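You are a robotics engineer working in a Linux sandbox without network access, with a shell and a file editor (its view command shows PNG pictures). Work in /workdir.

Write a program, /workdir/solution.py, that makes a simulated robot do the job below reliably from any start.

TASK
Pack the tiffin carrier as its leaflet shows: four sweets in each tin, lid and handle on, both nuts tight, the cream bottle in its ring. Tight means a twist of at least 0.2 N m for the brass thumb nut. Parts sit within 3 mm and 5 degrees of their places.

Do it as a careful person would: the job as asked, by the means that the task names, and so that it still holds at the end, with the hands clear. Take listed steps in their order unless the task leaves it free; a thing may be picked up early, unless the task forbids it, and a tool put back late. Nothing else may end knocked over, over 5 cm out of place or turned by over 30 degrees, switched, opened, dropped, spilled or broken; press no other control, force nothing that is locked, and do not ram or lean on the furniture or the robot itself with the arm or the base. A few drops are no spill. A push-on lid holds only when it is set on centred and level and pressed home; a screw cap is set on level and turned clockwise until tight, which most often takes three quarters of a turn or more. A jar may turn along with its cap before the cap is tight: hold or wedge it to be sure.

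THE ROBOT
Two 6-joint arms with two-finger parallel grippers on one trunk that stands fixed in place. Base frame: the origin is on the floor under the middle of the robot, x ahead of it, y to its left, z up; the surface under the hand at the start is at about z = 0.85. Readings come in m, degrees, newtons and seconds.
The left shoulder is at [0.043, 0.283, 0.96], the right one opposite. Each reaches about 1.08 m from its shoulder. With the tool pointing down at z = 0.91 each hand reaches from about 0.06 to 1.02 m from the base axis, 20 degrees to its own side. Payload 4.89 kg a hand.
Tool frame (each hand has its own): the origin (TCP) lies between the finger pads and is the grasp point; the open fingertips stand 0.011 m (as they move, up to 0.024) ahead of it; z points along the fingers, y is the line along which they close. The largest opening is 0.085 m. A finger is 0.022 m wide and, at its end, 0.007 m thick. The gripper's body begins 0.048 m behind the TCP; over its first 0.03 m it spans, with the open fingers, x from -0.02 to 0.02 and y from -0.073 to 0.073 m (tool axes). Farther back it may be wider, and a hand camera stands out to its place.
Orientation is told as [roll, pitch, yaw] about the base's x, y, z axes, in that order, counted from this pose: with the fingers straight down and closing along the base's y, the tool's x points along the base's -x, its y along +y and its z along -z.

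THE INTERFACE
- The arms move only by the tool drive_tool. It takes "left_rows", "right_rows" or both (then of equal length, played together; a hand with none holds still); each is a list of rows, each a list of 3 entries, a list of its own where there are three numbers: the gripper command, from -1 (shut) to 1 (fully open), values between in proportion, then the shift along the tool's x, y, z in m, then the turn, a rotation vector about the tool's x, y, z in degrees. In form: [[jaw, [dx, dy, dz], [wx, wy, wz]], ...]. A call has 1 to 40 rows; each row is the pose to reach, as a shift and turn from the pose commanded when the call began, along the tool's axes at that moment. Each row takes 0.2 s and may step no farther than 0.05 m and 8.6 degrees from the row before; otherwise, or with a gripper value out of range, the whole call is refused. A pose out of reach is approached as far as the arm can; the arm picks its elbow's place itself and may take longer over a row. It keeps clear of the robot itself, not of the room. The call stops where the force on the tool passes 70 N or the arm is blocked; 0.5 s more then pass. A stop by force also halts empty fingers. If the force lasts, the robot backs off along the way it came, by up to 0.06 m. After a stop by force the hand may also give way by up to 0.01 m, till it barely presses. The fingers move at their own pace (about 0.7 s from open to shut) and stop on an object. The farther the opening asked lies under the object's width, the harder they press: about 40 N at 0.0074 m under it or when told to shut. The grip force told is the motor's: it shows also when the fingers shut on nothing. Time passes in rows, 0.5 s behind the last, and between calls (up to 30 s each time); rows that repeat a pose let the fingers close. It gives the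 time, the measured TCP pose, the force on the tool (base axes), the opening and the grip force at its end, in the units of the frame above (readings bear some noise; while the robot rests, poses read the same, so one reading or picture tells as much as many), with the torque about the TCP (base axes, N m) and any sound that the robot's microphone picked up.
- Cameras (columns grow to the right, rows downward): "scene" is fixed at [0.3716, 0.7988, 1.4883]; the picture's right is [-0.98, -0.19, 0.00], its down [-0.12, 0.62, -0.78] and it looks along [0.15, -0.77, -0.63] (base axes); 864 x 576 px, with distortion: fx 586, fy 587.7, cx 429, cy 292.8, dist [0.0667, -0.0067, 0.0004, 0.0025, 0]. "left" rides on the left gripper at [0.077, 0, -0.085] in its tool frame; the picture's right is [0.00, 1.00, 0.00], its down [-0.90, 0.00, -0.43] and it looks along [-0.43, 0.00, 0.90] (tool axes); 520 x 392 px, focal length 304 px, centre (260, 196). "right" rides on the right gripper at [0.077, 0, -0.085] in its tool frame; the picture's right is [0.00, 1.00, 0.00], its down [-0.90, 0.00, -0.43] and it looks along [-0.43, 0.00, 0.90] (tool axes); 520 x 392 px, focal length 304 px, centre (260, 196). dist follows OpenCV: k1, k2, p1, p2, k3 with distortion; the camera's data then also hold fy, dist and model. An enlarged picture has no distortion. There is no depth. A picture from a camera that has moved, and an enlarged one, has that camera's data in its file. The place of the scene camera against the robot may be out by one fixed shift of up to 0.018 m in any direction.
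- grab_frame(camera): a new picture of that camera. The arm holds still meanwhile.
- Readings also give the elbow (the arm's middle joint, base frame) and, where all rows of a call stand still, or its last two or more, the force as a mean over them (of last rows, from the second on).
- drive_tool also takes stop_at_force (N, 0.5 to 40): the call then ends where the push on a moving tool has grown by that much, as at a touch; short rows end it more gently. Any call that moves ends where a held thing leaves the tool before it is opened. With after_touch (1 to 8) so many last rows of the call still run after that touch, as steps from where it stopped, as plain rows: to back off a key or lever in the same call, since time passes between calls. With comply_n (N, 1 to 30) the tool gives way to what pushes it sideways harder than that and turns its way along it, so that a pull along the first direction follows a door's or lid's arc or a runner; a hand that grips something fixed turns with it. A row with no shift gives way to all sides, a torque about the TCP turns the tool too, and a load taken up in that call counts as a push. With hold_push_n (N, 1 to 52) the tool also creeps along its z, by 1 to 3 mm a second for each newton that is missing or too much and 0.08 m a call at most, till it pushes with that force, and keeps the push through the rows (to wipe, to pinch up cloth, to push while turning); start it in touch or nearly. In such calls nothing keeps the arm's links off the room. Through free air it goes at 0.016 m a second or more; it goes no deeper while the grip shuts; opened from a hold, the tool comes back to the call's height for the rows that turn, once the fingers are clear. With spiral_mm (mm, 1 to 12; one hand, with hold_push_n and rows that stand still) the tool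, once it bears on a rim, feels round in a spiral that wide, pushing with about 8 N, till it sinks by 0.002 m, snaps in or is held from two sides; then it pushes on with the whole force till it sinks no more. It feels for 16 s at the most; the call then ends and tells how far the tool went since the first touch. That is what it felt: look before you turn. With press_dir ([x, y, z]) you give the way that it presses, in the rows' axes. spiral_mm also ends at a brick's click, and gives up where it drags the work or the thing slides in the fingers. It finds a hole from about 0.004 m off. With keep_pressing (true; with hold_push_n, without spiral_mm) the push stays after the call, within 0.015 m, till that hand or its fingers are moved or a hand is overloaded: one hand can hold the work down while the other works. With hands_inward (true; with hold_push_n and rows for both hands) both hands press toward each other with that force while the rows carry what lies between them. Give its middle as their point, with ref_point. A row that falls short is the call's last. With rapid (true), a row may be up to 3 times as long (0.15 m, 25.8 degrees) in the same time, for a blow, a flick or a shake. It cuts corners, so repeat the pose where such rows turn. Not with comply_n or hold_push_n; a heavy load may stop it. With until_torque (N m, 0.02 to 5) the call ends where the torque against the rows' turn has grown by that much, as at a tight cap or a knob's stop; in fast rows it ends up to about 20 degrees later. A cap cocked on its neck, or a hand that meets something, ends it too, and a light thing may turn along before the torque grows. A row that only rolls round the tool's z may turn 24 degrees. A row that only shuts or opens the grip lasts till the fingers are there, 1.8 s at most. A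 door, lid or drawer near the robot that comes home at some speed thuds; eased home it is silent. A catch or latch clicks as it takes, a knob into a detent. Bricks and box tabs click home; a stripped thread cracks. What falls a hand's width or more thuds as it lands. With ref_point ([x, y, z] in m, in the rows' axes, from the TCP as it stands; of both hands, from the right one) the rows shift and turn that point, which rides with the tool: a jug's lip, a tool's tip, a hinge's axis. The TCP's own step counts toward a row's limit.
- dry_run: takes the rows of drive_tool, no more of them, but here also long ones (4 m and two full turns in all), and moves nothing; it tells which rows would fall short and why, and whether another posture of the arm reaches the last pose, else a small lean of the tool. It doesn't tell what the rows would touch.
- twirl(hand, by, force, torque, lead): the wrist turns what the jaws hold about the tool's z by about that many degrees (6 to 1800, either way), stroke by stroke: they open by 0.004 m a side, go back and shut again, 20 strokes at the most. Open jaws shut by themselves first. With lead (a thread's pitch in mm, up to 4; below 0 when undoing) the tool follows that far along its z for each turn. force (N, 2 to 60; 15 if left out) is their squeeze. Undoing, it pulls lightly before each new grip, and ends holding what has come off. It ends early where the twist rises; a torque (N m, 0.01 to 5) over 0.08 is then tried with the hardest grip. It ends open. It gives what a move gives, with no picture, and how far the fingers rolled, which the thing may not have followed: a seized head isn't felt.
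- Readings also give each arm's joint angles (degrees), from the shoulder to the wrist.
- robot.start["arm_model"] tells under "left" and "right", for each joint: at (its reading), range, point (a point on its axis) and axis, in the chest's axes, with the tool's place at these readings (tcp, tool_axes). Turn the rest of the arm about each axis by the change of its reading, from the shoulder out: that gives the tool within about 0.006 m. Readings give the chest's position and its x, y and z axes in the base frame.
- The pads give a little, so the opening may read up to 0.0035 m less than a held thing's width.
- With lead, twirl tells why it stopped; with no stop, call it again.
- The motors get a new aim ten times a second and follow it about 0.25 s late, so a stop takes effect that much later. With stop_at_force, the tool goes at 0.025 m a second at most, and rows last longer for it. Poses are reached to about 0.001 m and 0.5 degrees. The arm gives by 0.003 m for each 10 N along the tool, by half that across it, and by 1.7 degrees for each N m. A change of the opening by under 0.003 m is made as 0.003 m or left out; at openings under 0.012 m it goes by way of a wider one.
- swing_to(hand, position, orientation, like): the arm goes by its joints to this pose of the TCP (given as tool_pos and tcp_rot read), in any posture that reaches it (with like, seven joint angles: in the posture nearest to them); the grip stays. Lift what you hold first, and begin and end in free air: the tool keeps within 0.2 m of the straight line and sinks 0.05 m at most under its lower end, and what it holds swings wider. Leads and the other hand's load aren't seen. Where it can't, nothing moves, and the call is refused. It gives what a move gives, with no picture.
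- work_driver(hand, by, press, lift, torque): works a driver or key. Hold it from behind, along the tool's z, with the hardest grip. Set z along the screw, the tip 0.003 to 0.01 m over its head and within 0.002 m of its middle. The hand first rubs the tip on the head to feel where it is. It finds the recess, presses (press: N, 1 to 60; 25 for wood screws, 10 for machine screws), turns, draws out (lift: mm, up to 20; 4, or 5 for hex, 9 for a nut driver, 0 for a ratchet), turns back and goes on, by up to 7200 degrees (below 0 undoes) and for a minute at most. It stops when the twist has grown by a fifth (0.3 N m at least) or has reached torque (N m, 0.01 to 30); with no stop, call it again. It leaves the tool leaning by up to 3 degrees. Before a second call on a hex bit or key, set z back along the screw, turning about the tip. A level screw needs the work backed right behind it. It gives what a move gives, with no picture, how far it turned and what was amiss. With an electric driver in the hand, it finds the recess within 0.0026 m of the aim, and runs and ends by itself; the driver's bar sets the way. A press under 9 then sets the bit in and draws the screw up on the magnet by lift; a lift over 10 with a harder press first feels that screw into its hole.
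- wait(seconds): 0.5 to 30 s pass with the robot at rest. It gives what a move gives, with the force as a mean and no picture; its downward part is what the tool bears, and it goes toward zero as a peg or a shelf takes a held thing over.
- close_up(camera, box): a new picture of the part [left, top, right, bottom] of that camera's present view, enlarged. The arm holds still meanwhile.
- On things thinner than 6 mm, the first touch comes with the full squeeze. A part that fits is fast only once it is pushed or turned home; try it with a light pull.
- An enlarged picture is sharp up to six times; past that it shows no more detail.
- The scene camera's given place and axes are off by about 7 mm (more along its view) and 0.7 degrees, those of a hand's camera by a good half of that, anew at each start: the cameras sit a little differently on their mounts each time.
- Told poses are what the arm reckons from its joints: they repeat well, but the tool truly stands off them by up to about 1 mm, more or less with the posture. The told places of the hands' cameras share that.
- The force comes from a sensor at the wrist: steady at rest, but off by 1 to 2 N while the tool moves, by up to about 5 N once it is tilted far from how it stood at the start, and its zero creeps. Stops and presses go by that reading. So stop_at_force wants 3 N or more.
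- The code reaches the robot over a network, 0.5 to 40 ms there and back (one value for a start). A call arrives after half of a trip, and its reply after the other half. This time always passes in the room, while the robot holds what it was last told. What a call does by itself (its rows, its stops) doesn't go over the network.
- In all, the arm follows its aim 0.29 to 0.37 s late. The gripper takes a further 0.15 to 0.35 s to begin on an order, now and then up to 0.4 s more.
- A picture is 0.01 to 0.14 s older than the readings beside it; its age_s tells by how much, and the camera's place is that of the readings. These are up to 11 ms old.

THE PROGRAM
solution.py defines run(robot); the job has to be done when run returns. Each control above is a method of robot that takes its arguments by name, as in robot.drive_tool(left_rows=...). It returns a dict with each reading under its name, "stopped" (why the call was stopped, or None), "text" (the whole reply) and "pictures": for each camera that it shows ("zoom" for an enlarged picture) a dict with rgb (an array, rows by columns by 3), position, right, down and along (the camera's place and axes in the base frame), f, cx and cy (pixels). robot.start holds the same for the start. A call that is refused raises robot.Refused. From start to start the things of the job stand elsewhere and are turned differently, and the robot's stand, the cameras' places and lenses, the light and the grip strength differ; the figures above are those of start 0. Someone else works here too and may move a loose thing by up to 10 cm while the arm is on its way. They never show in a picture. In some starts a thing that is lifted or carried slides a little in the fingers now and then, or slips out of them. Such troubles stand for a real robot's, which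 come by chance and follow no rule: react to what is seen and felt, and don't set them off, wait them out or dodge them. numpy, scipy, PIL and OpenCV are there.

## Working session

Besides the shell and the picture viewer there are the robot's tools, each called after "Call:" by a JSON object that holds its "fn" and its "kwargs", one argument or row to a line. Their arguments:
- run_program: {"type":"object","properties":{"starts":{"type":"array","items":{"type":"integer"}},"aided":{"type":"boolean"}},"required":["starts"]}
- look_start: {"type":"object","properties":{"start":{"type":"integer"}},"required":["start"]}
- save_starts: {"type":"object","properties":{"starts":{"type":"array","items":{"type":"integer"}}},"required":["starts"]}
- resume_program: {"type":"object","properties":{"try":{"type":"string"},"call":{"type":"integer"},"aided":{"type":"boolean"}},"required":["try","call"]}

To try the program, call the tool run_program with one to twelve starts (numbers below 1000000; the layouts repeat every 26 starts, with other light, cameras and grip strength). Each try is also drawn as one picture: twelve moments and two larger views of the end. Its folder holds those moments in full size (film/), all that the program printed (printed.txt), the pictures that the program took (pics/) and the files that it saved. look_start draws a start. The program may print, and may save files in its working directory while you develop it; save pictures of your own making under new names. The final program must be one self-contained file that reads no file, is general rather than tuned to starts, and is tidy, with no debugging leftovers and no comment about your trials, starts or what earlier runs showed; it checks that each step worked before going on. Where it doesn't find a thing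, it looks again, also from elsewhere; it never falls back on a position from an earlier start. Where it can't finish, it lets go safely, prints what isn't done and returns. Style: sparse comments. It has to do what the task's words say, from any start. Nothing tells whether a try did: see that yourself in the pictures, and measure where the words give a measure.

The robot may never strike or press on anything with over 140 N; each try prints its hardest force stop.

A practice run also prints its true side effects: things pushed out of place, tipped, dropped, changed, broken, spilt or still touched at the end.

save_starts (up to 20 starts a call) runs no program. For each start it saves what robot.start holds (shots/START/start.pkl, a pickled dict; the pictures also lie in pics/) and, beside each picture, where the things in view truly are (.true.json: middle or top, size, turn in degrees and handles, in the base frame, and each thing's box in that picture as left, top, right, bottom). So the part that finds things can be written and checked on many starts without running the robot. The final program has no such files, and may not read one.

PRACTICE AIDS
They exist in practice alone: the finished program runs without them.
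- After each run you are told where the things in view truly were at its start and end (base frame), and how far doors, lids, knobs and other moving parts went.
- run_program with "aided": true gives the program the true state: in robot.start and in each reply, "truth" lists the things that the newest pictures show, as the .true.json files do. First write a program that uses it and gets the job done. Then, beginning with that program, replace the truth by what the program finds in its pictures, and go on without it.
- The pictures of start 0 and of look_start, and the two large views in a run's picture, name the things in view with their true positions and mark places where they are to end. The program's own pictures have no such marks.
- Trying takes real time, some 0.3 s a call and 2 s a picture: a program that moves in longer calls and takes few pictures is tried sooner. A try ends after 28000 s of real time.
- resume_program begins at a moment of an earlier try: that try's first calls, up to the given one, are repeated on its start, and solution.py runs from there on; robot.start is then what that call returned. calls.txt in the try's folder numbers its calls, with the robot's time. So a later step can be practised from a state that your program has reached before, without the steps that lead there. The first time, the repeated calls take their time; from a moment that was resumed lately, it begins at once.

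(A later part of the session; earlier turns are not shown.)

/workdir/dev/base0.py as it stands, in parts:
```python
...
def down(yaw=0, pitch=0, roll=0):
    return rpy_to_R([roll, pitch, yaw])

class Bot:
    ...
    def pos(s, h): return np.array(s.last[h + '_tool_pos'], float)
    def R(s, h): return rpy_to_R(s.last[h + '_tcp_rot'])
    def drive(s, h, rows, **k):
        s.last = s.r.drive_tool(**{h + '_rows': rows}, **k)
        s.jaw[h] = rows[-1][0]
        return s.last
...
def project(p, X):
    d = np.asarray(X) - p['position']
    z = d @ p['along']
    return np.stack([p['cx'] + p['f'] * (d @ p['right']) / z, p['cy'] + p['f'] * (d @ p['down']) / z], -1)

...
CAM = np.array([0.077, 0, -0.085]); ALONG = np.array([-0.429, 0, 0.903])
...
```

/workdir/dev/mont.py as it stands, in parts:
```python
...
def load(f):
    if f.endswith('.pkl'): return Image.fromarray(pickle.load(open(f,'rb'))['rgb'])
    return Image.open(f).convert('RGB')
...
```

Call:
{"fn": "run_program", "kwargs": {
  "starts": [0]
}}

```text
start 0: the program ran to its end; ended at 62 s after 76 calls; force stops 0; side effects: none; picture: runs/007_start0/film.png
truly, at the start (base frame, m): tiffin frame middle [0.641, -0.02, 0.945], turned -90.0 degrees; green tiffin tin middle [0.745, 0.326, 0.882], turned -3.0 degrees; coconut pudding middle [0.753, -0.393, 0.868], turned 162.0 degrees; coconut pudding middle [0.627, -0.43, 0.864], turned 136.0 degrees; coconut pudding middle [0.558, -0.153, 0.868], turned 10.0 degrees; coconut pudding middle [0.433, -0.014, 0.865], turned -98.0 degrees; yellow tiffin tin middle [0.67, 0.155, 0.882], turned 0.0 degrees; golden yolk sweet middle [0.681, -0.363, 0.871], turned 90.0 degrees; golden yolk sweet middle [0.656, -0.291, 0.871],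 turned -108.0 degrees; golden yolk sweet middle [0.784, -0.245, 0.867], turned -84.0 degrees; golden yolk sweet middle [0.686, -0.214, 0.871], turned 31.0 degrees; pink tiffin tin middle [0.495, -0.359, 0.882], turned 90.0 degrees; flower dumpling middle [0.578, -0.233, 0.871], turned -159.0 degrees; flower dumpling middle [0.728, -0.278, 0.871], turned 89.0 degrees; flower dumpling middle [0.788, -0.104, 0.863], turned -104.0 degrees; flower dumpling middle [0.745, -0.165, 0.871], turned 141.0 degrees
truly, at the end (base frame, m): tiffin frame middle [0.641, -0.02, 0.945], turned -90.0 degrees; green tiffin tin middle [0.745, 0.326, 0.882], turned -3.0 degrees; coconut pudding middle [0.753, -0.393, 0.868], turned 162.0 degrees; coconut pudding middle [0.627, -0.43, 0.864], turned 136.0 degrees; coconut pudding middle [0.558, -0.153, 0.868], turned 10.0 degrees; coconut pudding middle [0.433, -0.014, 0.865], turned -98.0 degrees; yellow tiffin tin middle [0.67, 0.155, 0.882], turned 0.0 degrees; golden yolk sweet middle [0.784, -0.245, 0.867], turned -84.0 degrees; golden yolk sweet middle [0.686, -0.214, 0.871], turned 31.0 degrees; pink tiffin tin middle [0.495, -0.359, 0.882], turned 90.0 degrees; flower dumpling middle [0.578, -0.233, 0.871], turned -159.0 degrees; flower dumpling middle [0.728, -0.278, 0.871], turned 89.0 degrees; flower dumpling middle [0.788, -0.104, 0.863], turned -104.0 degrees; flower dumpling middle [0.745, -0.165, 0.871], turned 141.0 degrees; blue tiffin lid middle [0.466, 0.354, 0.869], turned -80.0 degrees; tiffin handle middle [0.485, -0.13, 0.887], turned -90.0 degrees
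arrive [-0.4  0.1  0.4] [-0.07  0.12  0.14]
down10 [-0.6  0.   0. ] [-0.06  0.11  0.11]
down10 [-0.7  0.  -0.2] [-0.06  0.11  0.11]
down10 [0.  0.1 0.5] [-0.06  0.11  0.11]
from [0.01, 0, 0] [-0.5  0.   0.1] [-0.06  0.12  0.11]
from [-0.01, 0, 0] [-0.6 -0.4  0.4] [-0.07  0.12  0.11]
from [0, 0.01, 0] [ 0.  -0.1  0.3] [-0.06  0.11  0.11]
from [0, -0.01, 0] [-0.1 -0.1  0.2] [-0.07  0.12  0.12]
from [0.002, 0, 0] [-0.1 -0.2  0.3] [-0.07  0.12  0.11]
from [-0.002, 0, 0] [ 0.2 -0.1  0.2] [-0.07  0.12  0.11]
x 0.3 [0.2 0.  0.2] [-0.07  0.12  0.11]
x 0.6 [0.2 0.  0.2] [-0.07  0.12  0.11]
x 0.9 [0.9 0.2 0.2] [-0.06  0.13  0.11]
x 1.2 [0.9 0.2 0.2] [-0.06  0.12  0.11]
x 1.5 [0.9 0.2 0.2] [-0.06  0.12  0.11]
x 1.8 [0.9 0.3 0.2] [-0.06  0.12  0.11]
x 2.1 [2.1 0.2 0.1] [-0.07  0.12  0.11]
x 2.4 [2.  0.3 0.1] [-0.06  0.11  0.11]
back [-0.1 -0.1  0.2] [-0.07  0.14  0.11]
yaw 0.15 [-0.1 -0.1  0.1] [-0.08  0.14  0.11]
yaw 0.30 [-0.1 -0.1  0.1] [-0.08  0.14  0.11]
yaw 0.45 [-0.1 -0.1  0.2] [-0.08  0.12  0.61]
yaw 0.60 [-0.1 -0.1  0.2] [-0.08  0.13  0.6 ]
yaw 0.75 [-0.1 -0.1  0.2] [-0.08  0.13  0.6 ]
yaw 0.90 [-0.1 -0.1  0.2] [-0.08  0.12  0.6 ]
back [-0.1 -0.1  0.2] [-0.07  0.1   0.09]
z -3 [ 0.  -0.1 -3. ] [-0.07  0.13  0.11]
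z -6 [-0.1  0.  -5.7] [-0.07  0.13  0.1 ]
z -9 [-0.2 -0.1 -8.7] [-0.07  0.12  0.12]
z -12 [ -0.2   0.  -11.7] [-0.07  0.11  0.11]
z -15 [ -0.1   0.  -14.6] [-0.06  0.12  0.12]
long hold [-0.1 -0.1  0.1] [-0.07  0.11  0.1 ]
wait [-0.1 -0.1  0. ] [-0.07  0.11  0.1 ]
```

View /workdir/pics/a.png

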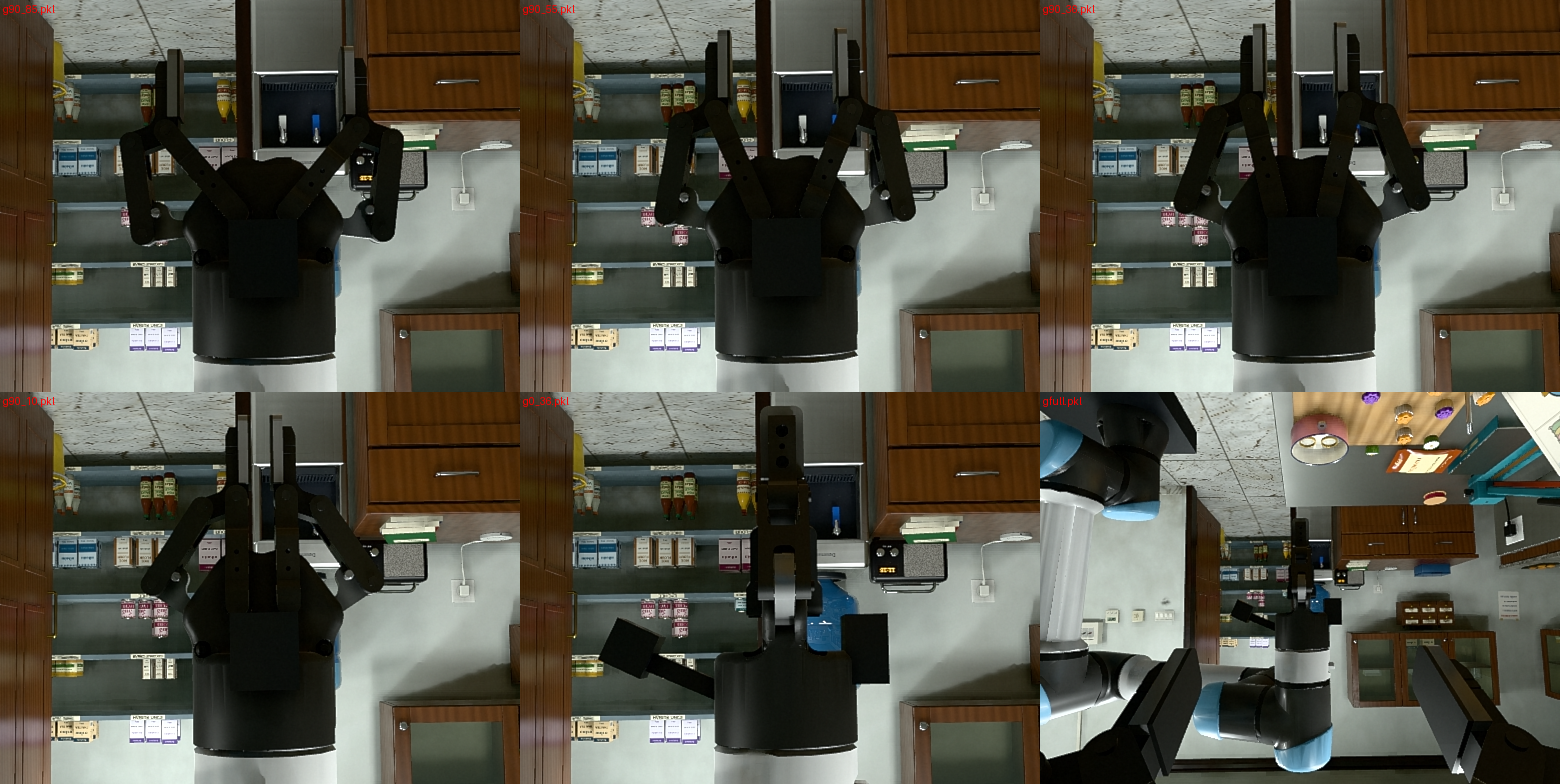

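```bash
cd /workdir; cat dev/base0.py > solution.py; cat >> solution.py <<'EOF'

def run(robot):
    b = Bot(robot); h = 'right'; rng = np.random.default_rng(int(b.pos(h)[0] * 1e4))
    C = [b.pos(h), b.R(h)]; log = []
    def meas():
        p = robot.close_up(camera=h, box=[200, 150, 300, 225])['pictures']['zoom']
        Rc = np.column_stack([p['right'], p['down'], p['along']])
        M = np.array([[0, -0.90317, -0.42928], [1, 0, 0], [0, -0.42928, 0.90317]])
        return Rot.from_matrix(Rc @ M.T).as_matrix()
    C[1] = meas()
    def go(p, R, n, hold=2):
        d = C[1].T @ (np.array(p) - C[0]); w = Rot.from_matrix(C[1].T @ R).as_rotvec(degrees=True)
        n = max(n, int(max(np.linalg.norm(d) / 0.04, np.linalg.norm(w) / 8)) + 1)
        b.drive(h, [[1.0, (d * min(i, n) / n).tolist(), (w * min(i, n) / n).tolist()] for i in range(1, n + 1 + hold)])
        C[0] = np.array(p); C[1] = R
        log.append(np.r_[np.linalg.norm(d) * 1e3, np.linalg.norm(w), n, (b.pos(h) - C[0]) * 1e3, Rot.from_matrix(meas() @ R.T).as_rotvec(degrees=True)])
    T = np.array([0.6, -0.1, 1.15]); R = down(0)
    go(T, R, 1)
    def u(): v = rng.normal(size=3); return v / np.linalg.norm(v)
    for dp, dw, n in [(0, 0.2, 1), (0, 0.6, 1), (0, 2, 1), (0, 6, 1), (0, 6, 10), (1, 0, 1), (3, 0, 1), (3, 0.2, 1), (10, 0, 1), (10, 0, 10), (30, 0, 1), (1.2, 0.6, 1), (30, 6, 1)]:
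        for k in range(2):
            go(T + u() * dp / 1e3, Rot.from_rotvec(u() * dw, degrees=True).as_matrix() @ R, n)
            go(T, R, n)
    np.save('log.npy', np.array(log))
EOF
```

```text
(no output)
```

Call:
{"fn": "run_program", "kwargs": {
  "starts": [0,3]
}}

```text
start 0: the program ran to its end; ended at 87 s after 107 calls; force stops 0; side effects: none; picture: runs/008_start0/film.png
truly, at the start (base frame, m): tiffin frame middle [0.641, -0.02, 0.945], turned -90.0 degrees; green tiffin tin middle [0.745, 0.326, 0.882], turned -3.0 degrees; coconut pudding middle [0.753, -0.393, 0.868], turned 162.0 degrees; coconut pudding middle [0.627, -0.43, 0.864], turned 136.0 degrees; coconut pudding middle [0.558, -0.153, 0.868], turned 10.0 degrees; coconut pudding middle [0.433, -0.014, 0.865], turned -98.0 degrees; yellow tiffin tin middle [0.67, 0.155, 0.882], turned 0.0 degrees; golden yolk sweet middle [0.681, -0.363, 0.871], turned 90.0 degrees; golden yolk sweet middle [0.656, -0.291, 0.871], turned -108.0 degrees; golden yolk sweet middle [0.784, -0.245, 0.867], turned -84.0 degrees; golden yolk sweet middle [0.686, -0.214, 0.871], turned 31.0 degrees; pink tiffin tin middle [0.495, -0.359, 0.882], turned 90.0 degrees; flower dumpling middle [0.578, -0.233, 0.871], turned -159.0 degrees; flower dumpling middle [0.728, -0.278, 0.871], turned 89.0 degrees; flower dumpling middle [0.788, -0.104, 0.863], turned -104.0 degrees; flower dumpling middle [0.745, -0.165, 0.871], turned 141.0 degrees
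truly, at the end (base frame, m): tiffin frame middle [0.641, -0.02, 0.945], turned -90.0 degrees; green tiffin tin middle [0.745, 0.326, 0.882], turned -3.0 degrees; coconut pudding middle [0.753, -0.393, 0.868], turned 162.0 degrees; coconut pudding middle [0.627, -0.43, 0.864], turned 136.0 degrees; coconut pudding middle [0.558, -0.153, 0.868], turned 10.0 degrees; coconut pudding middle [0.433, -0.014, 0.865], turned -98.0 degrees; yellow tiffin tin middle [0.67, 0.155, 0.882], turned 0.0 degrees; golden yolk sweet middle [0.681, -0.363, 0.871], turned 90.0 degrees; golden yolk sweet middle [0.656, -0.291, 0.871], turned -108.0 degrees; golden yolk sweet middle [0.784, -0.245, 0.867], turned -84.0 degrees; golden yolk sweet middle [0.686, -0.214, 0.871], turned 31.0 degrees; pink tiffin tin middle [0.495, -0.359, 0.882], turned 90.0 degrees; flower dumpling middle [0.578, -0.233, 0.871], turned -159.0 degrees; flower dumpling middle [0.728, -0.278, 0.871], turned 89.0 degrees; flower dumpling middle [0.788, -0.104, 0.863], turned -104.0 degrees; flower dumpling middle [0.745, -0.165, 0.871], turned 141.0 degrees

start 3: the program ran to its end; ended at 82 s after 107 calls; force stops 0; side effects: none; picture: runs/008_start3/film.png
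truly, at the start (base frame, m): tiffin frame middle [0.691, -0.02, 0.945], turned -90.0 degrees; green tiffin tin middle [0.795, 0.352, 0.882], turned -48.0 degrees; coconut pudding middle [0.675, -0.308, 0.868], turned 161.0 degrees; coconut pudding middle [0.607, -0.216, 0.868], turned 9.0 degrees; coconut pudding middle [0.481, -0.185, 0.865], turned -26.0 degrees; coconut pudding middle [0.644, -0.144, 0.868], turned 13.0 degrees; yellow tiffin tin middle [0.72, 0.155, 0.882], turned 0.0 degrees; golden yolk sweet middle [0.731, -0.363, 0.871], turned 90.0 degrees; golden yolk sweet middle [0.864, -0.313, 0.863], turned 52.0 degrees; golden yolk sweet middle [0.715, -0.248, 0.871], turned 169.0 degrees; golden yolk sweet middle [0.731, -0.165, 0.871], turned 141.0 degrees; pink tiffin tin middle [0.514, -0.405, 0.882], turned -80.0 degrees; flower dumpling middle [0.795, -0.363, 0.871], turned 90.0 degrees; flower dumpling middle [0.795, -0.297, 0.871], turned 107.0 degrees; flower dumpling middle [0.807, -0.179, 0.871], turned 115.0 degrees; flower dumpling middle [0.843, -0.12, 0.865], turned 98.0 degrees
truly, at the end (base frame, m): tiffin frame middle [0.691, -0.02, 0.945], turned -90.0 degrees; green tiffin tin middle [0.795, 0.352, 0.882], turned -48.0 degrees; coconut pudding middle [0.675, -0.308, 0.868], turned 161.0 degrees; coconut pudding middle [0.607, -0.216, 0.868], turned 9.0 degrees; coconut pudding middle [0.481, -0.185, 0.865], turned -26.0 degrees; coconut pudding middle [0.644, -0.144, 0.868], turned 13.0 degrees; yellow tiffin tin middle [0.72, 0.155, 0.882], turned 0.0 degrees; golden yolk sweet middle [0.731, -0.363, 0.871], turned 90.0 degrees; golden yolk sweet middle [0.864, -0.313, 0.863], turned 52.0 degrees; golden yolk sweet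 middle [0.715, -0.248, 0.871], turned 169.0 degrees; golden yolk sweet middle [0.731, -0.165, 0.871], turned 141.0 degrees; pink tiffin tin middle [0.514, -0.405, 0.882], turned -80.0 degrees; flower dumpling middle [0.795, -0.363, 0.871], turned 90.0 degrees; flower dumpling middle [0.795, -0.297, 0.871], turned 107.0 degrees; flower dumpling middle [0.807, -0.179, 0.871], turned 115.0 degrees; flower dumpling middle [0.843, -0.12, 0.865], turned 98.0 degrees
```

```bash
cd /workdir/runs; python3 -c "
import numpy as np
a=np.load('008_start0/log.npy');b=np.load('008_start3/log.npy')
for x,y in zip(a,b): print('%5.1f %4.1f %2d | %5.1f %5.1f %5.1f  %5.2f %5.2f %5.2f'%tuple(x),'| %5.1f %5.1f %5.1f  %5.2f %5.2f %5.2f'%tuple(y[3:]))
"
```

```text
209.9  0.1  6 |  -0.4   0.0   0.1  -0.09  0.01 -0.03 |  -0.1   0.4  -0.6  -0.09 -0.04 -0.07
  0.0  0.2  1 |  -0.4  -0.1   0.2  -0.23  0.13 -0.01 |  -0.1   0.2  -0.5  -0.15 -0.23  0.04
  0.0  0.2  1 |  -0.4   0.0   0.2  -0.08 -0.01 -0.03 |  -0.1   0.1  -0.5  -0.08 -0.07 -0.07
  0.0  0.2  1 |  -0.4  -0.1   0.2  -0.07 -0.04  0.17 |  -0.1   0.1  -0.5   0.05  0.04 -0.16
  0.0  0.2  1 |  -0.4  -0.1   0.2  -0.08 -0.00 -0.03 |  -0.1   0.2  -0.5  -0.08 -0.07 -0.07
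  0.0  0.6  1 |  -0.5   0.0   0.2  -0.17  0.08 -0.10 |  -0.1   0.0  -0.4   0.00  0.07  0.23
  0.0  0.6  1 |  -0.5   0.0   0.2  -0.08  0.01 -0.02 |  -0.1   0.2  -0.5  -0.08 -0.07 -0.09
  0.0  0.6  1 |  -0.4  -0.1   0.2   0.12 -0.11 -0.07 |  -0.2   0.2  -0.4  -0.23 -0.04  0.23
  0.0  0.6  1 |  -0.5   0.0   0.2  -0.09 -0.00 -0.01 |  -0.1   0.2  -0.5  -0.07 -0.08 -0.07
  0.0  2.0  1 |  -0.1   0.0   0.1  -0.10 -0.14 -0.13 |  -0.1   0.2  -0.1   0.02 -0.14 -0.23
  0.0  2.0  1 |  -0.5  -0.3   0.2   0.05  0.16 -0.16 |   0.0   0.2  -0.2  -0.03 -0.01 -0.06
  0.0  2.0  1 |  -0.4  -0.3   0.4  -0.06  0.06  0.16 |   0.0   0.0  -0.2   0.05 -0.10 -0.30
  0.0  2.0  1 |  -0.3  -0.3   0.2  -0.05  0.23  0.30 |   0.0   0.2  -0.2  -0.04  0.02  0.10
  0.0  6.0  1 |  -0.3  -0.2   1.0  -0.02 -0.18 -0.18 |   0.1   0.0  -0.1  -0.02 -0.16 -0.03
  0.0  6.0  1 |  -0.7  -0.7   0.4   0.05 -0.23  0.23 |  -0.4   0.2   0.0   0.14 -0.04 -0.01
  0.0  6.0  1 |  -0.5  -0.6   0.5   0.07  0.12  0.02 |  -0.2   0.2   0.1   0.07  0.13 -0.30
  0.0  6.0  1 |  -0.7  -0.7   0.4   0.17 -0.22  0.20 |  -0.1   0.3  -0.1   0.06 -0.02 -0.11
  0.0  6.0 10 |  -0.6  -0.8   0.1   0.24 -0.12  0.06 |  -0.4   0.4  -0.7  -0.02 -0.08  0.02
  0.0  6.0 10 |  -0.3  -0.2   0.2  -0.07  0.16 -0.22 |  -0.1   0.2   0.0   0.16 -0.13 -0.12
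  0.0  6.0 10 |  -0.5  -0.8   0.3   0.17 -0.01  0.17 |  -0.3   0.5  -0.3  -0.04  0.10  0.13
  0.0  6.0 10 |  -0.2  -0.5   0.1  -0.17 -0.04 -0.22 |  -0.1   0.4   0.0   0.19 -0.03  0.00
  1.0  0.0  1 |  -0.0  -0.9   0.6  -0.19 -0.05 -0.22 |  -0.1  -0.0  -0.1   0.20 -0.02  0.01
  1.0  0.0  1 |  -0.2  -0.1   0.0  -0.19 -0.06 -0.22 |  -0.1   0.4  -0.2   0.18 -0.02  0.00
  1.0  0.0  1 |  -0.8  -0.6   0.6  -0.19 -0.06 -0.22 |  -0.3   0.3  -0.1   0.20 -0.02  0.01
  1.0  0.0  1 |  -0.2  -0.1   0.0  -0.19 -0.06 -0.22 |  -0.2   0.7  -0.1   0.21 -0.03  0.01
  3.0  0.0  1 |  -0.3  -0.3   0.6  -0.18 -0.06 -0.20 |  -0.1   0.4   0.2   0.18 -0.02  0.01
  3.0  0.0  1 |  -0.3  -0.3   0.1  -0.18 -0.05 -0.23 |  -0.2   0.0   0.4   0.20 -0.02  0.00
  3.0  0.0  1 |  -0.2  -0.4   0.0  -0.17 -0.05 -0.21 |   0.4   0.7  -0.3   0.19 -0.02 -0.01
  3.0  0.0  1 |  -0.5  -0.5   0.1  -0.18 -0.06 -0.22 |  -0.2   0.1   0.1   0.20 -0.02  0.01
  3.0  0.2  1 |  -0.5  -0.4   0.5  -0.12 -0.23 -0.30 |  -0.8   0.1  -0.4   0.04 -0.15  0.01
  3.0  0.2  1 |  -0.5  -0.4   0.0  -0.17 -0.05 -0.23 |  -0.3   0.2   0.2   0.20 -0.01  0.00
  3.0  0.2  1 |  -0.6  -0.1   0.3  -0.09  0.11 -0.13 |  -0.6   0.3  -0.2   0.13 -0.12  0.15
  3.0  0.2  1 |  -0.5  -0.2  -0.1  -0.18 -0.05 -0.22 |  -0.4   0.1   0.0   0.20 -0.01 -0.01
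 10.0  0.0  1 |  -0.5   0.2   0.5  -0.18 -0.07 -0.23 |   0.1   0.2  -0.3   0.19 -0.03  0.02
 10.0  0.0  1 |  -0.4  -0.2  -0.1  -0.20 -0.04 -0.23 |  -0.4   0.1  -0.2   0.18 -0.02 -0.00
 10.0  0.0  1 |  -0.4   0.2   0.2  -0.18 -0.05 -0.21 |  -0.3   0.3  -0.0   0.20 -0.02  0.01
 10.0  0.0  1 |  -0.7  -0.3  -0.1  -0.19 -0.04 -0.23 |  -0.3   0.1  -0.4   0.21 -0.02 -0.01
 10.0  0.0 10 |  -0.4  -0.1   0.6  -0.18 -0.05 -0.22 |   0.2  -0.1   0.1   0.19 -0.02 -0.01
 10.0  0.0 10 |  -0.2   0.1   0.2  -0.18 -0.04 -0.22 |  -0.5   0.2  -0.2   0.18 -0.03  0.01
 10.0  0.0 10 |  -0.2  -0.6   0.3  -0.19 -0.06 -0.21 |  -0.2   0.3  -0.2   0.21 -0.02  0.02
 10.0  0.0 10 |  -0.2   0.2   0.3  -0.20 -0.04 -0.23 |  -0.6   0.8  -0.1   0.20 -0.02  0.02
 30.0  0.0  1 |  -1.2  -0.2   0.1  -0.19 -0.05 -0.25 |  -0.3   0.1  -0.3   0.21 -0.01 -0.00
 30.0  0.0  1 |  -0.3   0.1   0.1  -0.19 -0.04 -0.19 |  -0.5   0.4   0.1   0.20 -0.03  0.00
 30.0  0.0  1 |  -0.1   0.2   0.6  -0.18 -0.04 -0.21 |  -0.4   0.7  -0.0   0.19 -0.01  0.01
 30.0  0.0  1 |  -0.6  -0.4   0.2  -0.20 -0.04 -0.22 |  -0.6   0.4  -0.3   0.20 -0.03  0.02
  1.2  0.6  1 |  -0.7  -0.6   0.2   0.06 -0.03 -0.09 |  -0.0   0.3  -0.2  -0.20 -0.13  0.02
  1.2  0.6  1 |  -0.6  -0.3   0.1  -0.21 -0.03 -0.22 |  -0.4   0.2  -0.4   0.21 -0.01  0.02
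  1.2  0.6  1 |  -0.2  -0.3   0.0   0.04 -0.13 -0.07 |  -0.3   0.6  -0.1  -0.08  0.09  0.00
  1.2  0.6  1 |  -0.3  -0.1   0.6   0.15  0.16 -0.08 |  -0.4   0.3  -0.1   0.13 -0.16  0.13
 30.0  6.0  1 |  -0.8  -0.3   0.1  -0.12 -0.12  0.16 |  -0.1   0.1  -0.3  -0.02 -0.20 -0.09
 30.0  6.0  1 |  -0.5   0.2   0.0  -0.19 -0.06  0.00 |  -0.6   0.5  -0.4   0.17  0.10  0.14
 30.0  6.0  1 |  -0.3  -0.0   0.2  -0.25 -0.14  0.17 |  -0.5  -0.1  -0.5  -0.07 -0.00 -0.09
 30.0  6.0  1 |  -0.7  -0.5   0.2  -0.06 -0.06  0.01 |  -0.3  -0.1   0.1   0.14 -0.12 -0.08
```

```bash
cd /workdir; cat dev/base0.py > solution.py; cat >> solution.py <<'EOF'

def both(b, tl, tr, extra=2):
    rows = {}; seg = {}
    for h, t in (('left', tl), ('right', tr)):
        Ra = b.R(h); d = Ra.T @ (t[0] - b.pos(h)); w = Rot.from_matrix(Ra.T @ t[1]).as_rotvec(degrees=True)
        seg[h] = d, w
    n = max(int(max(np.linalg.norm(d) / 0.045, np.linalg.norm(w) / 8.3)) + 1 for d, w in seg.values())
    for h, (d, w) in seg.items():
        rows[h + '_rows'] = [[1.0, (d * min(i, n) / n).tolist(), (w * min(i, n) / n).tolist()] for i in range(1, n + 1 + extra)]
    b.last = b.r.drive_tool(**rows)

def run(robot):
    b = Bot(robot); idx = []; known = {}
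    def things(r): return r['truth'] if isinstance(r['truth'], list) else r['truth']['things']
    def note(r):
        for t in things(r):
            if not any(k[0] == t['name'] and np.linalg.norm(np.array(k[1]) - t['centre']) < 0.01 for k in known): known[t['name'], tuple(t['centre'])] = t
    note(robot.start)
    def shot(h, name, box=None):
        r = robot.grab_frame(camera=h) if box is None else robot.close_up(camera=h, box=[int(round(v)) for v in box])
        idx.append((name, h, b.last[h + '_tool_pos'], b.last[h + '_tcp_rot'])); note(r)
        return r['pictures']['zoom' if box is not None else h]
    def zoom(h, p, name, X, half):
        u, v = project(p, X); w = max(half / ((X - p['position']) @ p['along']) * p['f'], 33)
        if w * .8 < u < 520 - w * .8 and w * .8 < v < 392 - w * .8 and (v < 240 or abs(u - 260) < 95):
            a = w * 520 / 392; l = np.clip(u - a, 0, 520 - 2 * a); t = np.clip(v - w, 0, 392 - 2 * w)
            shot(h, name, [l, t, l + 2 * a, t + 2 * w])
    T = {t['name']: np.array(t['centre']) for t in things(robot.start)}
    B = T['tiffin frame'] * [1, 1, 0] + [-0.033, 0, 0.85]
    def cam(c, R): return np.array(c) - R @ CAM, R
    both(b, cam([0.42, 0.22, 1.40], down(0, 13)), cam([0.42, -0.22, 1.40], down(0, 13)))
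    for h in ('left', 'right'): shot(h, 'first')
    for k, (x, yl, yr) in enumerate([(-0.21, 0.36, -0.36), (-0.06, 0.33, -0.33), (-0.21, 0.12, -0.22), (-0.06, 0.30, -0.10)]):
        both(b, cam(B + [x, yl, 0.42], down(0)), cam(B + [x, yr, 0.42], down(0)))
        for h in ('left', 'right'):
            p = shot(h, f'sv{k}')
            if k == 0:
                for i in range(2):
                    for j in range(2): shot(h, 'tile', [260 * j, 196 * i, 260 * j + 260, 196 * i + 196])
            for n, t in enumerate(list(known.values())):
                big = 'tiffin' in t['name']
                if not big and t['tilt'] == 0 and 'nut' not in t['name'].split() and 'bottle' not in t['name'] and n % 3: continue
                zoom(h, p, f'z{k}:{n}', np.array(t['centre']), 0.125 if 'frame' in t['name'] else 0.09 if big else 0.05 if 'bottle' in t['name'] else 0.035)
    pickle.dump((idx, list(known.values())), open('idx.pkl', 'wb'))
EOF
```

```text
(no output)
```

Call:
{"fn": "run_program", "kwargs": {
  "starts": [26,27,28,29,30,31,32,33,34],
  "aided": true
}}

```text
start 26: the program ran to its end; ended at 12 s after 50 calls; force stops 0; side effects: none; picture: runs/009_start26/film.png
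truly, at the start (base frame, m): tiffin frame middle [0.641, -0.02, 0.945], turned -90.0 degrees; green tiffin tin middle [0.745, 0.326, 0.882], turned -3.0 degrees; coconut pudding middle [0.753, -0.393, 0.868], turned 162.0 degrees; coconut pudding middle [0.627, -0.43, 0.864], turned 136.0 degrees; coconut pudding middle [0.558, -0.153, 0.868], turned 10.0 degrees; coconut pudding middle [0.433, -0.014, 0.865], turned -98.0 degrees; yellow tiffin tin middle [0.67, 0.155, 0.882], turned 0.0 degrees; golden yolk sweet middle [0.681, -0.363, 0.871], turned 90.0 degrees; golden yolk sweet middle [0.656, -0.291, 0.871], turned -108.0 degrees; golden yolk sweet middle [0.784, -0.245, 0.867], turned -84.0 degrees; golden yolk sweet middle [0.686, -0.214, 0.871], turned 31.0 degrees; pink tiffin tin middle [0.495, -0.359, 0.882], turned 90.0 degrees; flower dumpling middle [0.578, -0.233, 0.871], turned -159.0 degrees; flower dumpling middle [0.728, -0.278, 0.871], turned 89.0 degrees; flower dumpling middle [0.788, -0.104, 0.863], turned -104.0 degrees; flower dumpling middle [0.745, -0.165, 0.871], turned 141.0 degrees
truly, at the end (base frame, m): tiffin frame middle [0.641, -0.02, 0.945], turned -90.0 degrees; green tiffin tin middle [0.745, 0.326, 0.882], turned -3.0 degrees; coconut pudding middle [0.753, -0.393, 0.868], turned 162.0 degrees; coconut pudding middle [0.627, -0.43, 0.864], turned 136.0 degrees; coconut pudding middle [0.558, -0.153, 0.868], turned 10.0 degrees; coconut pudding middle [0.433, -0.014, 0.865], turned -98.0 degrees; yellow tiffin tin middle [0.67, 0.155, 0.882], turned 0.0 degrees; golden yolk sweet middle [0.681, -0.363, 0.871], turned 90.0 degrees; golden yolk sweet middle [0.656, -0.291, 0.871], turned -108.0 degrees; golden yolk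 sweet middle [0.784, -0.245, 0.867], turned -84.0 degrees; golden yolk sweet middle [0.686, -0.214, 0.871], turned 31.0 degrees; pink tiffin tin middle [0.495, -0.359, 0.882], turned 90.0 degrees; flower dumpling middle [0.578, -0.233, 0.871], turned -159.0 degrees; flower dumpling middle [0.728, -0.278, 0.871], turned 89.0 degrees; flower dumpling middle [0.788, -0.104, 0.863], turned -104.0 degrees; flower dumpling middle [0.745, -0.165, 0.871], turned 141.0 degrees

start 27: the program ran to its end; ended at 12 s after 56 calls; force stops 0; side effects: none; picture: runs/009_start27/film.png
truly, at the start (base frame, m): tiffin frame middle [0.541, -0.02, 0.945], turned -90.0 degrees; green tiffin tin middle [0.633, 0.378, 0.882], turned 12.0 degrees; coconut pudding middle [0.626, -0.362, 0.868], turned -100.0 degrees; coconut pudding middle [0.506, -0.223, 0.868], turned 75.0 degrees; coconut pudding middle [0.448, -0.149, 0.868], turned 141.0 degrees; coconut pudding middle [0.517, -0.165, 0.868], turned 141.0 degrees; yellow tiffin tin middle [0.57, 0.155, 0.882], turned 0.0 degrees; golden yolk sweet middle [0.546, -0.449, 0.865], turned 4.0 degrees; golden yolk sweet middle [0.581, -0.297, 0.871], turned 107.0 degrees; golden yolk sweet middle [0.581, -0.231, 0.871], turned 124.0 degrees; golden yolk sweet middle [0.581, -0.165, 0.871], turned 141.0 degrees; pink tiffin tin middle [0.368, -0.321, 0.882], turned 87.0 degrees; flower dumpling middle [0.476, -0.308, 0.871], turned 96.0 degrees; flower dumpling middle [0.71, -0.294, 0.863], turned -78.0 degrees; flower dumpling middle [0.682, -0.231, 0.867], turned 150.0 degrees; flower dumpling middle [0.689, -0.139, 0.865], turned -112.0 degrees
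truly, at the end (base frame, m): tiffin frame middle [0.541, -0.02, 0.945], turned -90.0 degrees; green tiffin tin middle [0.633, 0.378, 0.882], turned 12.0 degrees; coconut pudding middle [0.626, -0.362, 0.868], turned -100.0 degrees; coconut pudding middle [0.506, -0.223, 0.868], turned 75.0 degrees; coconut pudding middle [0.448, -0.149, 0.868], turned 141.0 degrees; coconut pudding middle [0.517, -0.165, 0.868], turned 141.0 degrees; yellow tiffin tin middle [0.57, 0.155, 0.882], turned 0.0 degrees; golden yolk sweet middle [0.546, -0.449, 0.865], turned 4.0 degrees; golden yolk sweet middle [0.581, -0.297, 0.871], turned 107.0 degrees; golden yolk sweet middle [0.581, -0.231, 0.871], turned 124.0 degrees; golden yolk sweet middle [0.581, -0.165, 0.871], turned 141.0 degrees; pink tiffin tin middle [0.368, -0.321, 0.882], turned 87.0 degrees; flower dumpling middle [0.476, -0.308, 0.871], turned 96.0 degrees; flower dumpling middle [0.71, -0.294, 0.863], turned -78.0 degrees; flower dumpling middle [0.682, -0.231, 0.867], turned 150.0 degrees; flower dumpling middle [0.689, -0.139, 0.865], turned -112.0 degrees

start 28: the program ran to its end; ended at 12 s after 47 calls; force stops 0; side effects: none; picture: runs/009_start28/film.png
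truly, at the start (base frame, m): tiffin frame middle [0.541, -0.12, 0.945], turned -90.0 degrees; green tiffin tin middle [0.591, 0.225, 0.882], turned -95.0 degrees; coconut pudding middle [0.525, -0.448, 0.868], turned 7.0 degrees; coconut pudding middle [0.443, -0.512, 0.868], turned 74.0 degrees; coconut pudding middle [0.524, -0.239, 0.868], turned -102.0 degrees; coconut pudding middle [0.328, -0.078, 0.864], turned -98.0 degrees; yellow tiffin tin middle [0.57, 0.055, 0.882], turned 0.0 degrees; golden yolk sweet middle [0.518, -0.379, 0.871], turned -95.0 degrees; golden yolk sweet middle [0.581, -0.397, 0.871], turned 107.0 degrees; golden yolk sweet middle [0.699, -0.195, 0.865], turned -89.0 degrees; golden yolk sweet middle [0.581, -0.265, 0.871], turned 141.0 degrees; pink tiffin tin middle [0.389, -0.404, 0.882], turned -5.0 degrees; flower dumpling middle [0.543, -0.532, 0.867], turned -83.0 degrees; flower dumpling middle [0.698, -0.4, 0.863], turned -148.0 degrees; flower dumpling middle [0.596, -0.342, 0.871], turned -109.0 degrees; flower dumpling middle [0.645, -0.265, 0.871], turned 141.0 degrees
truly, at the end (base frame, m): tiffin frame middle [0.541, -0.12, 0.945], turned -90.0 degrees; green tiffin tin middle [0.591, 0.225, 0.882], turned -95.0 degrees; coconut pudding middle [0.525, -0.448, 0.868], turned 7.0 degrees; coconut pudding middle [0.443, -0.512, 0.868], turned 74.0 degrees; coconut pudding middle [0.524, -0.239, 0.868], turned -102.0 degrees; coconut pudding middle [0.328, -0.078, 0.864], turned -98.0 degrees; yellow tiffin tin middle [0.57, 0.055, 0.882], turned 0.0 degrees; golden yolk sweet middle [0.518, -0.379, 0.871], turned -95.0 degrees; golden yolk sweet middle [0.581, -0.397, 0.871], turned 107.0 degrees; golden yolk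 sweet middle [0.699, -0.195, 0.865], turned -89.0 degrees; golden yolk sweet middle [0.581, -0.265, 0.871], turned 141.0 degrees; pink tiffin tin middle [0.389, -0.404, 0.882], turned -5.0 degrees; flower dumpling middle [0.543, -0.532, 0.867], turned -83.0 degrees; flower dumpling middle [0.698, -0.4, 0.863], turned -148.0 degrees; flower dumpling middle [0.596, -0.342, 0.871], turned -109.0 degrees; flower dumpling middle [0.645, -0.265, 0.871], turned 141.0 degrees

start 29: the program ran to its end; ended at 12 s after 53 calls; force stops 0; side effects: none; picture: runs/009_start29/film.png
truly, at the start (base frame, m): tiffin frame middle [0.691, -0.02, 0.945], turned -90.0 degrees; green tiffin tin middle [0.795, 0.352, 0.882], turned -48.0 degrees; coconut pudding middle [0.675, -0.308, 0.868], turned 161.0 degrees; coconut pudding middle [0.607, -0.216, 0.868], turned 9.0 degrees; coconut pudding middle [0.481, -0.185, 0.865], turned -26.0 degrees; coconut pudding middle [0.644, -0.144, 0.868], turned 13.0 degrees; yellow tiffin tin middle [0.72, 0.155, 0.882], turned 0.0 degrees; golden yolk sweet middle [0.731, -0.363, 0.871], turned 90.0 degrees; golden yolk sweet middle [0.864, -0.313, 0.863], turned 52.0 degrees; golden yolk sweet middle [0.715, -0.248, 0.871], turned 169.0 degrees; golden yolk sweet middle [0.731, -0.165, 0.871], turned 141.0 degrees; pink tiffin tin middle [0.514, -0.405, 0.882], turned -80.0 degrees; flower dumpling middle [0.795, -0.363, 0.871], turned 90.0 degrees; flower dumpling middle [0.795, -0.297, 0.871], turned 107.0 degrees; flower dumpling middle [0.807, -0.179, 0.871], turned 115.0 degrees; flower dumpling middle [0.843, -0.12, 0.865], turned 98.0 degrees
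truly, at the end (base frame, m): tiffin frame middle [0.691, -0.02, 0.945], turned -90.0 degrees; green tiffin tin middle [0.795, 0.352, 0.882], turned -48.0 degrees; coconut pudding middle [0.675, -0.308, 0.868], turned 161.0 degrees; coconut pudding middle [0.607, -0.216, 0.868], turned 9.0 degrees; coconut pudding middle [0.481, -0.185, 0.865], turned -26.0 degrees; coconut pudding middle [0.644, -0.144, 0.868], turned 13.0 degrees; yellow tiffin tin middle [0.72, 0.155, 0.882], turned 0.0 degrees; golden yolk sweet middle [0.731, -0.363, 0.871], turned 90.0 degrees; golden yolk sweet middle [0.864, -0.313, 0.863], turned 52.0 degrees; golden yolk sweet middle [0.715, -0.248, 0.871], turned 169.0 degrees; golden yolk sweet middle [0.731, -0.165, 0.871], turned 141.0 degrees; pink tiffin tin middle [0.514, -0.405, 0.882], turned -80.0 degrees; flower dumpling middle [0.795, -0.363, 0.871], turned 90.0 degrees; flower dumpling middle [0.795, -0.297, 0.871], turned 107.0 degrees; flower dumpling middle [0.807, -0.179, 0.871], turned 115.0 degrees; flower dumpling middle [0.843, -0.12, 0.865], turned 98.0 degrees

start 30: the program ran to its end; ended at 13 s after 51 calls; force stops 0; side effects: none; picture: runs/009_start30/film.png
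truly, at the start (base frame, m): tiffin frame middle [0.591, -0.07, 0.945], turned -90.0 degrees; green tiffin tin middle [0.658, 0.329, 0.882], turned -96.0 degrees; coconut pudding middle [0.567, -0.413, 0.868], turned 90.0 degrees; coconut pudding middle [0.58, -0.347, 0.868], turned 2.0 degrees; coconut pudding middle [0.504, -0.191, 0.868], turned -80.0 degrees; coconut pudding middle [0.393, -0.124, 0.868], turned 12.0 degrees; yellow tiffin tin middle [0.62, 0.105, 0.882], turned 0.0 degrees; golden yolk sweet middle [0.625, -0.444, 0.871], turned -67.0 degrees; golden yolk sweet middle [0.693, -0.315, 0.871], turned 14.0 degrees; golden yolk sweet middle [0.631, -0.281, 0.871], turned 124.0 degrees; golden yolk sweet middle [0.732, -0.135, 0.867], turned 76.0 degrees; pink tiffin tin middle [0.423, -0.423, 0.882], turned 69.0 degrees; flower dumpling middle [0.695, -0.413, 0.871], turned 90.0 degrees; flower dumpling middle [0.762, -0.362, 0.863], turned 68.0 degrees; flower dumpling middle [0.619, -0.207, 0.871], turned 107.0 degrees; flower dumpling middle [0.732, -0.207, 0.867], turned -18.0 degrees
truly, at the end (base frame, m): tiffin frame middle [0.591, -0.07, 0.945], turned -90.0 degrees; green tiffin tin middle [0.658, 0.329, 0.882], turned -96.0 degrees; coconut pudding middle [0.567, -0.413, 0.868], turned 90.0 degrees; coconut pudding middle [0.58, -0.347, 0.868], turned 2.0 degrees; coconut pudding middle [0.504, -0.191, 0.868], turned -80.0 degrees; coconut pudding middle [0.393, -0.124, 0.868], turned 12.0 degrees; yellow tiffin tin middle [0.62, 0.105, 0.882], turned 0.0 degrees; golden yolk sweet middle [0.625, -0.444, 0.871], turned -67.0 degrees; golden yolk sweet middle [0.693, -0.315, 0.871], turned 14.0 degrees; golden yolk sweet middle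 [0.631, -0.281, 0.871], turned 124.0 degrees; golden yolk sweet middle [0.732, -0.135, 0.867], turned 76.0 degrees; pink tiffin tin middle [0.423, -0.423, 0.882], turned 69.0 degrees; flower dumpling middle [0.695, -0.413, 0.871], turned 90.0 degrees; flower dumpling middle [0.762, -0.362, 0.863], turned 68.0 degrees; flower dumpling middle [0.619, -0.207, 0.871], turned 107.0 degrees; flower dumpling middle [0.732, -0.207, 0.867], turned -18.0 degrees

start 31: the program ran to its end; ended at 13 s after 46 calls; force stops 0; side effects: none; picture: runs/009_start31/film.png
truly, at the start (base frame, m): tiffin frame middle [0.591, -0.07, 0.945], turned -90.0 degrees; green tiffin tin middle [0.614, 0.291, 0.882], turned -80.0 degrees; coconut pudding middle [0.702, -0.42, 0.868], turned 78.0 degrees; coconut pudding middle [0.553, -0.354, 0.868], turned 77.0 degrees; coconut pudding middle [0.484, -0.278, 0.868], turned -165.0 degrees; coconut pudding middle [0.515, -0.216, 0.868], turned 37.0 degrees; yellow tiffin tin middle [0.62, 0.105, 0.882], turned 0.0 degrees; golden yolk sweet middle [0.631, -0.413, 0.871], turned 90.0 degrees; golden yolk sweet middle [0.631, -0.347, 0.871], turned 107.0 degrees; golden yolk sweet middle [0.734, -0.133, 0.867], turned 65.0 degrees; golden yolk sweet middle [0.615, -0.194, 0.871], turned -76.0 degrees; pink tiffin tin middle [0.443, -0.454, 0.882], turned -87.0 degrees; flower dumpling middle [0.543, -0.466, 0.871], turned 162.0 degrees; flower dumpling middle [0.765, -0.356, 0.863], turned 105.0 degrees; flower dumpling middle [0.695, -0.281, 0.871], turned 124.0 degrees; flower dumpling middle [0.714, -0.216, 0.871], turned -4.0 degrees
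truly, at the end (base frame, m): tiffin frame middle [0.591, -0.07, 0.945], turned -90.0 degrees; green tiffin tin middle [0.614, 0.291, 0.882], turned -80.0 degrees; coconut pudding middle [0.702, -0.42, 0.868], turned 78.0 degrees; coconut pudding middle [0.553, -0.354, 0.868], turned 77.0 degrees; coconut pudding middle [0.484, -0.278, 0.868], turned -165.0 degrees; coconut pudding middle [0.515, -0.216, 0.868], turned 37.0 degrees; yellow tiffin tin middle [0.62, 0.105, 0.882], turned 0.0 degrees; golden yolk sweet middle [0.631, -0.413, 0.871], turned 90.0 degrees; golden yolk sweet middle [0.631, -0.347, 0.871], turned 107.0 degrees; golden yolk sweet middle [0.734, -0.133, 0.867], turned 65.0 degrees; golden yolk sweet middle [0.615, -0.194, 0.871], turned -76.0 degrees; pink tiffin tin middle [0.443, -0.454, 0.882], turned -87.0 degrees; flower dumpling middle [0.543, -0.466, 0.871], turned 162.0 degrees; flower dumpling middle [0.765, -0.356, 0.863], turned 105.0 degrees; flower dumpling middle [0.695, -0.281, 0.871], turned 124.0 degrees; flower dumpling middle [0.714, -0.216, 0.871], turned -4.0 degrees

start 32: the program ran to its end; ended at 11 s after 51 calls; force stops 0; side effects: none; picture: runs/009_start32/film.png
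truly, at the start (base frame, m): tiffin frame middle [0.639, -0.025, 0.945], turned -90.0 degrees; green tiffin tin middle [0.734, 0.325, 0.882], turned -8.0 degrees; coconut pudding middle [0.642, -0.371, 0.868], turned -21.0 degrees; coconut pudding middle [0.619, -0.295, 0.868], turned 80.0 degrees; coconut pudding middle [0.544, -0.218, 0.868], turned -159.0 degrees; coconut pudding middle [0.428, -0.154, 0.865], turned 149.0 degrees; yellow tiffin tin middle [0.668, 0.15, 0.882], turned 0.0 degrees; golden yolk sweet middle [0.619, -0.23, 0.871], turned -151.0 degrees; golden yolk sweet middle [0.819, -0.3, 0.863], turned -147.0 degrees; golden yolk sweet middle [0.678, -0.236, 0.871], turned 124.0 degrees; golden yolk sweet middle [0.662, -0.172, 0.871], turned -173.0 degrees; pink tiffin tin middle [0.505, -0.34, 0.882], turned -90.0 degrees; flower dumpling middle [0.745, -0.404, 0.871], turned 13.0 degrees; flower dumpling middle [0.742, -0.302, 0.871], turned 107.0 degrees; flower dumpling middle [0.742, -0.236, 0.871], turned 124.0 degrees; flower dumpling middle [0.78, -0.126, 0.867], turned 117.0 degrees
truly, at the end (base frame, m): tiffin frame middle [0.639, -0.025, 0.945], turned -90.0 degrees; green tiffin tin middle [0.734, 0.325, 0.882], turned -8.0 degrees; coconut pudding middle [0.642, -0.371, 0.868], turned -21.0 degrees; coconut pudding middle [0.619, -0.295, 0.868], turned 80.0 degrees; coconut pudding middle [0.544, -0.218, 0.868], turned -159.0 degrees; coconut pudding middle [0.428, -0.154, 0.865], turned 149.0 degrees; yellow tiffin tin middle [0.668, 0.15, 0.882], turned 0.0 degrees; golden yolk sweet middle [0.619, -0.23, 0.871], turned -151.0 degrees; golden yolk sweet middle [0.819, -0.3, 0.863], turned -147.0 degrees; golden yolk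 sweet middle [0.678, -0.236, 0.871], turned 124.0 degrees; golden yolk sweet middle [0.662, -0.172, 0.871], turned -173.0 degrees; pink tiffin tin middle [0.505, -0.34, 0.882], turned -90.0 degrees; flower dumpling middle [0.745, -0.404, 0.871], turned 13.0 degrees; flower dumpling middle [0.742, -0.302, 0.871], turned 107.0 degrees; flower dumpling middle [0.742, -0.236, 0.871], turned 124.0 degrees; flower dumpling middle [0.78, -0.126, 0.867], turned 117.0 degrees

start 33: the program ran to its end; ended at 11 s after 50 calls; force stops 0; side effects: none; picture: runs/009_start33/film.png
truly, at the start (base frame, m): tiffin frame middle [0.591, -0.02, 0.945], turned -90.0 degrees; green tiffin tin middle [0.666, 0.34, 0.882], turned -56.0 degrees; coconut pudding middle [0.566, -0.402, 0.868], turned -128.0 degrees; coconut pudding middle [0.567, -0.297, 0.868], turned 107.0 degrees; coconut pudding middle [0.494, -0.2, 0.868], turned -1.0 degrees; coconut pudding middle [0.577, -0.171, 0.868], turned -171.0 degrees; yellow tiffin tin middle [0.62, 0.155, 0.882], turned 0.0 degrees; golden yolk sweet middle [0.631, -0.363, 0.871], turned 90.0 degrees; golden yolk sweet middle [0.631, -0.297, 0.871], turned 107.0 degrees; golden yolk sweet middle [0.633, -0.184, 0.871], turned 98.0 degrees; golden yolk sweet middle [0.732, -0.095, 0.867], turned -22.0 degrees; pink tiffin tin middle [0.424, -0.384, 0.882], turned 148.0 degrees; flower dumpling middle [0.695, -0.363, 0.871], turned 90.0 degrees; flower dumpling middle [0.715, -0.292, 0.871], turned 172.0 degrees; flower dumpling middle [0.695, -0.231, 0.871], turned 124.0 degrees; flower dumpling middle [0.695, -0.165, 0.871], turned 141.0 degrees
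truly, at the end (base frame, m): tiffin frame middle [0.591, -0.02, 0.945], turned -90.0 degrees; green tiffin tin middle [0.666, 0.34, 0.882], turned -56.0 degrees; coconut pudding middle [0.566, -0.402, 0.868], turned -128.0 degrees; coconut pudding middle [0.567, -0.297, 0.868], turned 107.0 degrees; coconut pudding middle [0.494, -0.2, 0.868], turned -1.0 degrees; coconut pudding middle [0.577, -0.171, 0.868], turned -171.0 degrees; yellow tiffin tin middle [0.62, 0.155, 0.882], turned 0.0 degrees; golden yolk sweet middle [0.631, -0.363, 0.871], turned 90.0 degrees; golden yolk sweet middle [0.631, -0.297, 0.871], turned 107.0 degrees; golden yolk sweet middle [0.633, -0.184, 0.871], turned 98.0 degrees; golden yolk sweet middle [0.732, -0.095, 0.867], turned -22.0 degrees; pink tiffin tin middle [0.424, -0.384, 0.882], turned 148.0 degrees; flower dumpling middle [0.695, -0.363, 0.871], turned 90.0 degrees; flower dumpling middle [0.715, -0.292, 0.871], turned 172.0 degrees; flower dumpling middle [0.695, -0.231, 0.871], turned 124.0 degrees; flower dumpling middle [0.695, -0.165, 0.871], turned 141.0 degrees

start 34: the program ran to its end; ended at 13 s after 50 calls; force stops 0; side effects: none; picture: runs/009_start34/film.png
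truly, at the start (base frame, m): tiffin frame middle [0.541, -0.02, 0.945], turned -90.0 degrees; green tiffin tin middle [0.577, 0.334, 0.882], turned 112.0 degrees; coconut pudding middle [0.511, -0.315, 0.868], turned 76.0 degrees; coconut pudding middle [0.531, -0.428, 0.865], turned 43.0 degrees; coconut pudding middle [0.33, -0.159, 0.865], turned 44.0 degrees; coconut pudding middle [0.439, -0.173, 0.868], turned 85.0 degrees; yellow tiffin tin middle [0.57, 0.155, 0.882], turned 0.0 degrees; golden yolk sweet middle [0.581, -0.363, 0.871], turned 90.0 degrees; golden yolk sweet middle [0.581, -0.297, 0.871], turned 107.0 degrees; golden yolk sweet middle [0.585, -0.151, 0.871], turned -122.0 degrees; golden yolk sweet middle [0.664, -0.098, 0.871], turned -51.0 degrees; pink tiffin tin middle [0.408, -0.335, 0.882], turned -90.0 degrees; flower dumpling middle [0.645, -0.363, 0.871], turned 90.0 degrees; flower dumpling middle [0.72, -0.316, 0.863], turned 106.0 degrees; flower dumpling middle [0.552, -0.228, 0.871], turned -164.0 degrees; flower dumpling middle [0.645, -0.165, 0.871], turned 141.0 degrees
truly, at the end (base frame, m): tiffin frame middle [0.541, -0.02, 0.945], turned -90.0 degrees; green tiffin tin middle [0.577, 0.334, 0.882], turned 112.0 degrees; coconut pudding middle [0.511, -0.315, 0.868], turned 76.0 degrees; coconut pudding middle [0.531, -0.428, 0.865], turned 43.0 degrees; coconut pudding middle [0.33, -0.159, 0.865], turned 44.0 degrees; coconut pudding middle [0.439, -0.173, 0.868], turned 85.0 degrees; yellow tiffin tin middle [0.57, 0.155, 0.882], turned 0.0 degrees; golden yolk sweet middle [0.581, -0.363, 0.871], turned 90.0 degrees; golden yolk sweet middle [0.581, -0.297, 0.871], turned 107.0 degrees; golden yolk sweet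 middle [0.585, -0.151, 0.871], turned -122.0 degrees; golden yolk sweet middle [0.664, -0.098, 0.871], turned -51.0 degrees; pink tiffin tin middle [0.408, -0.335, 0.882], turned -90.0 degrees; flower dumpling middle [0.645, -0.363, 0.871], turned 90.0 degrees; flower dumpling middle [0.72, -0.316, 0.863], turned 106.0 degrees; flower dumpling middle [0.552, -0.228, 0.871], turned -164.0 degrees; flower dumpling middle [0.645, -0.165, 0.871], turned 141.0 degrees
```

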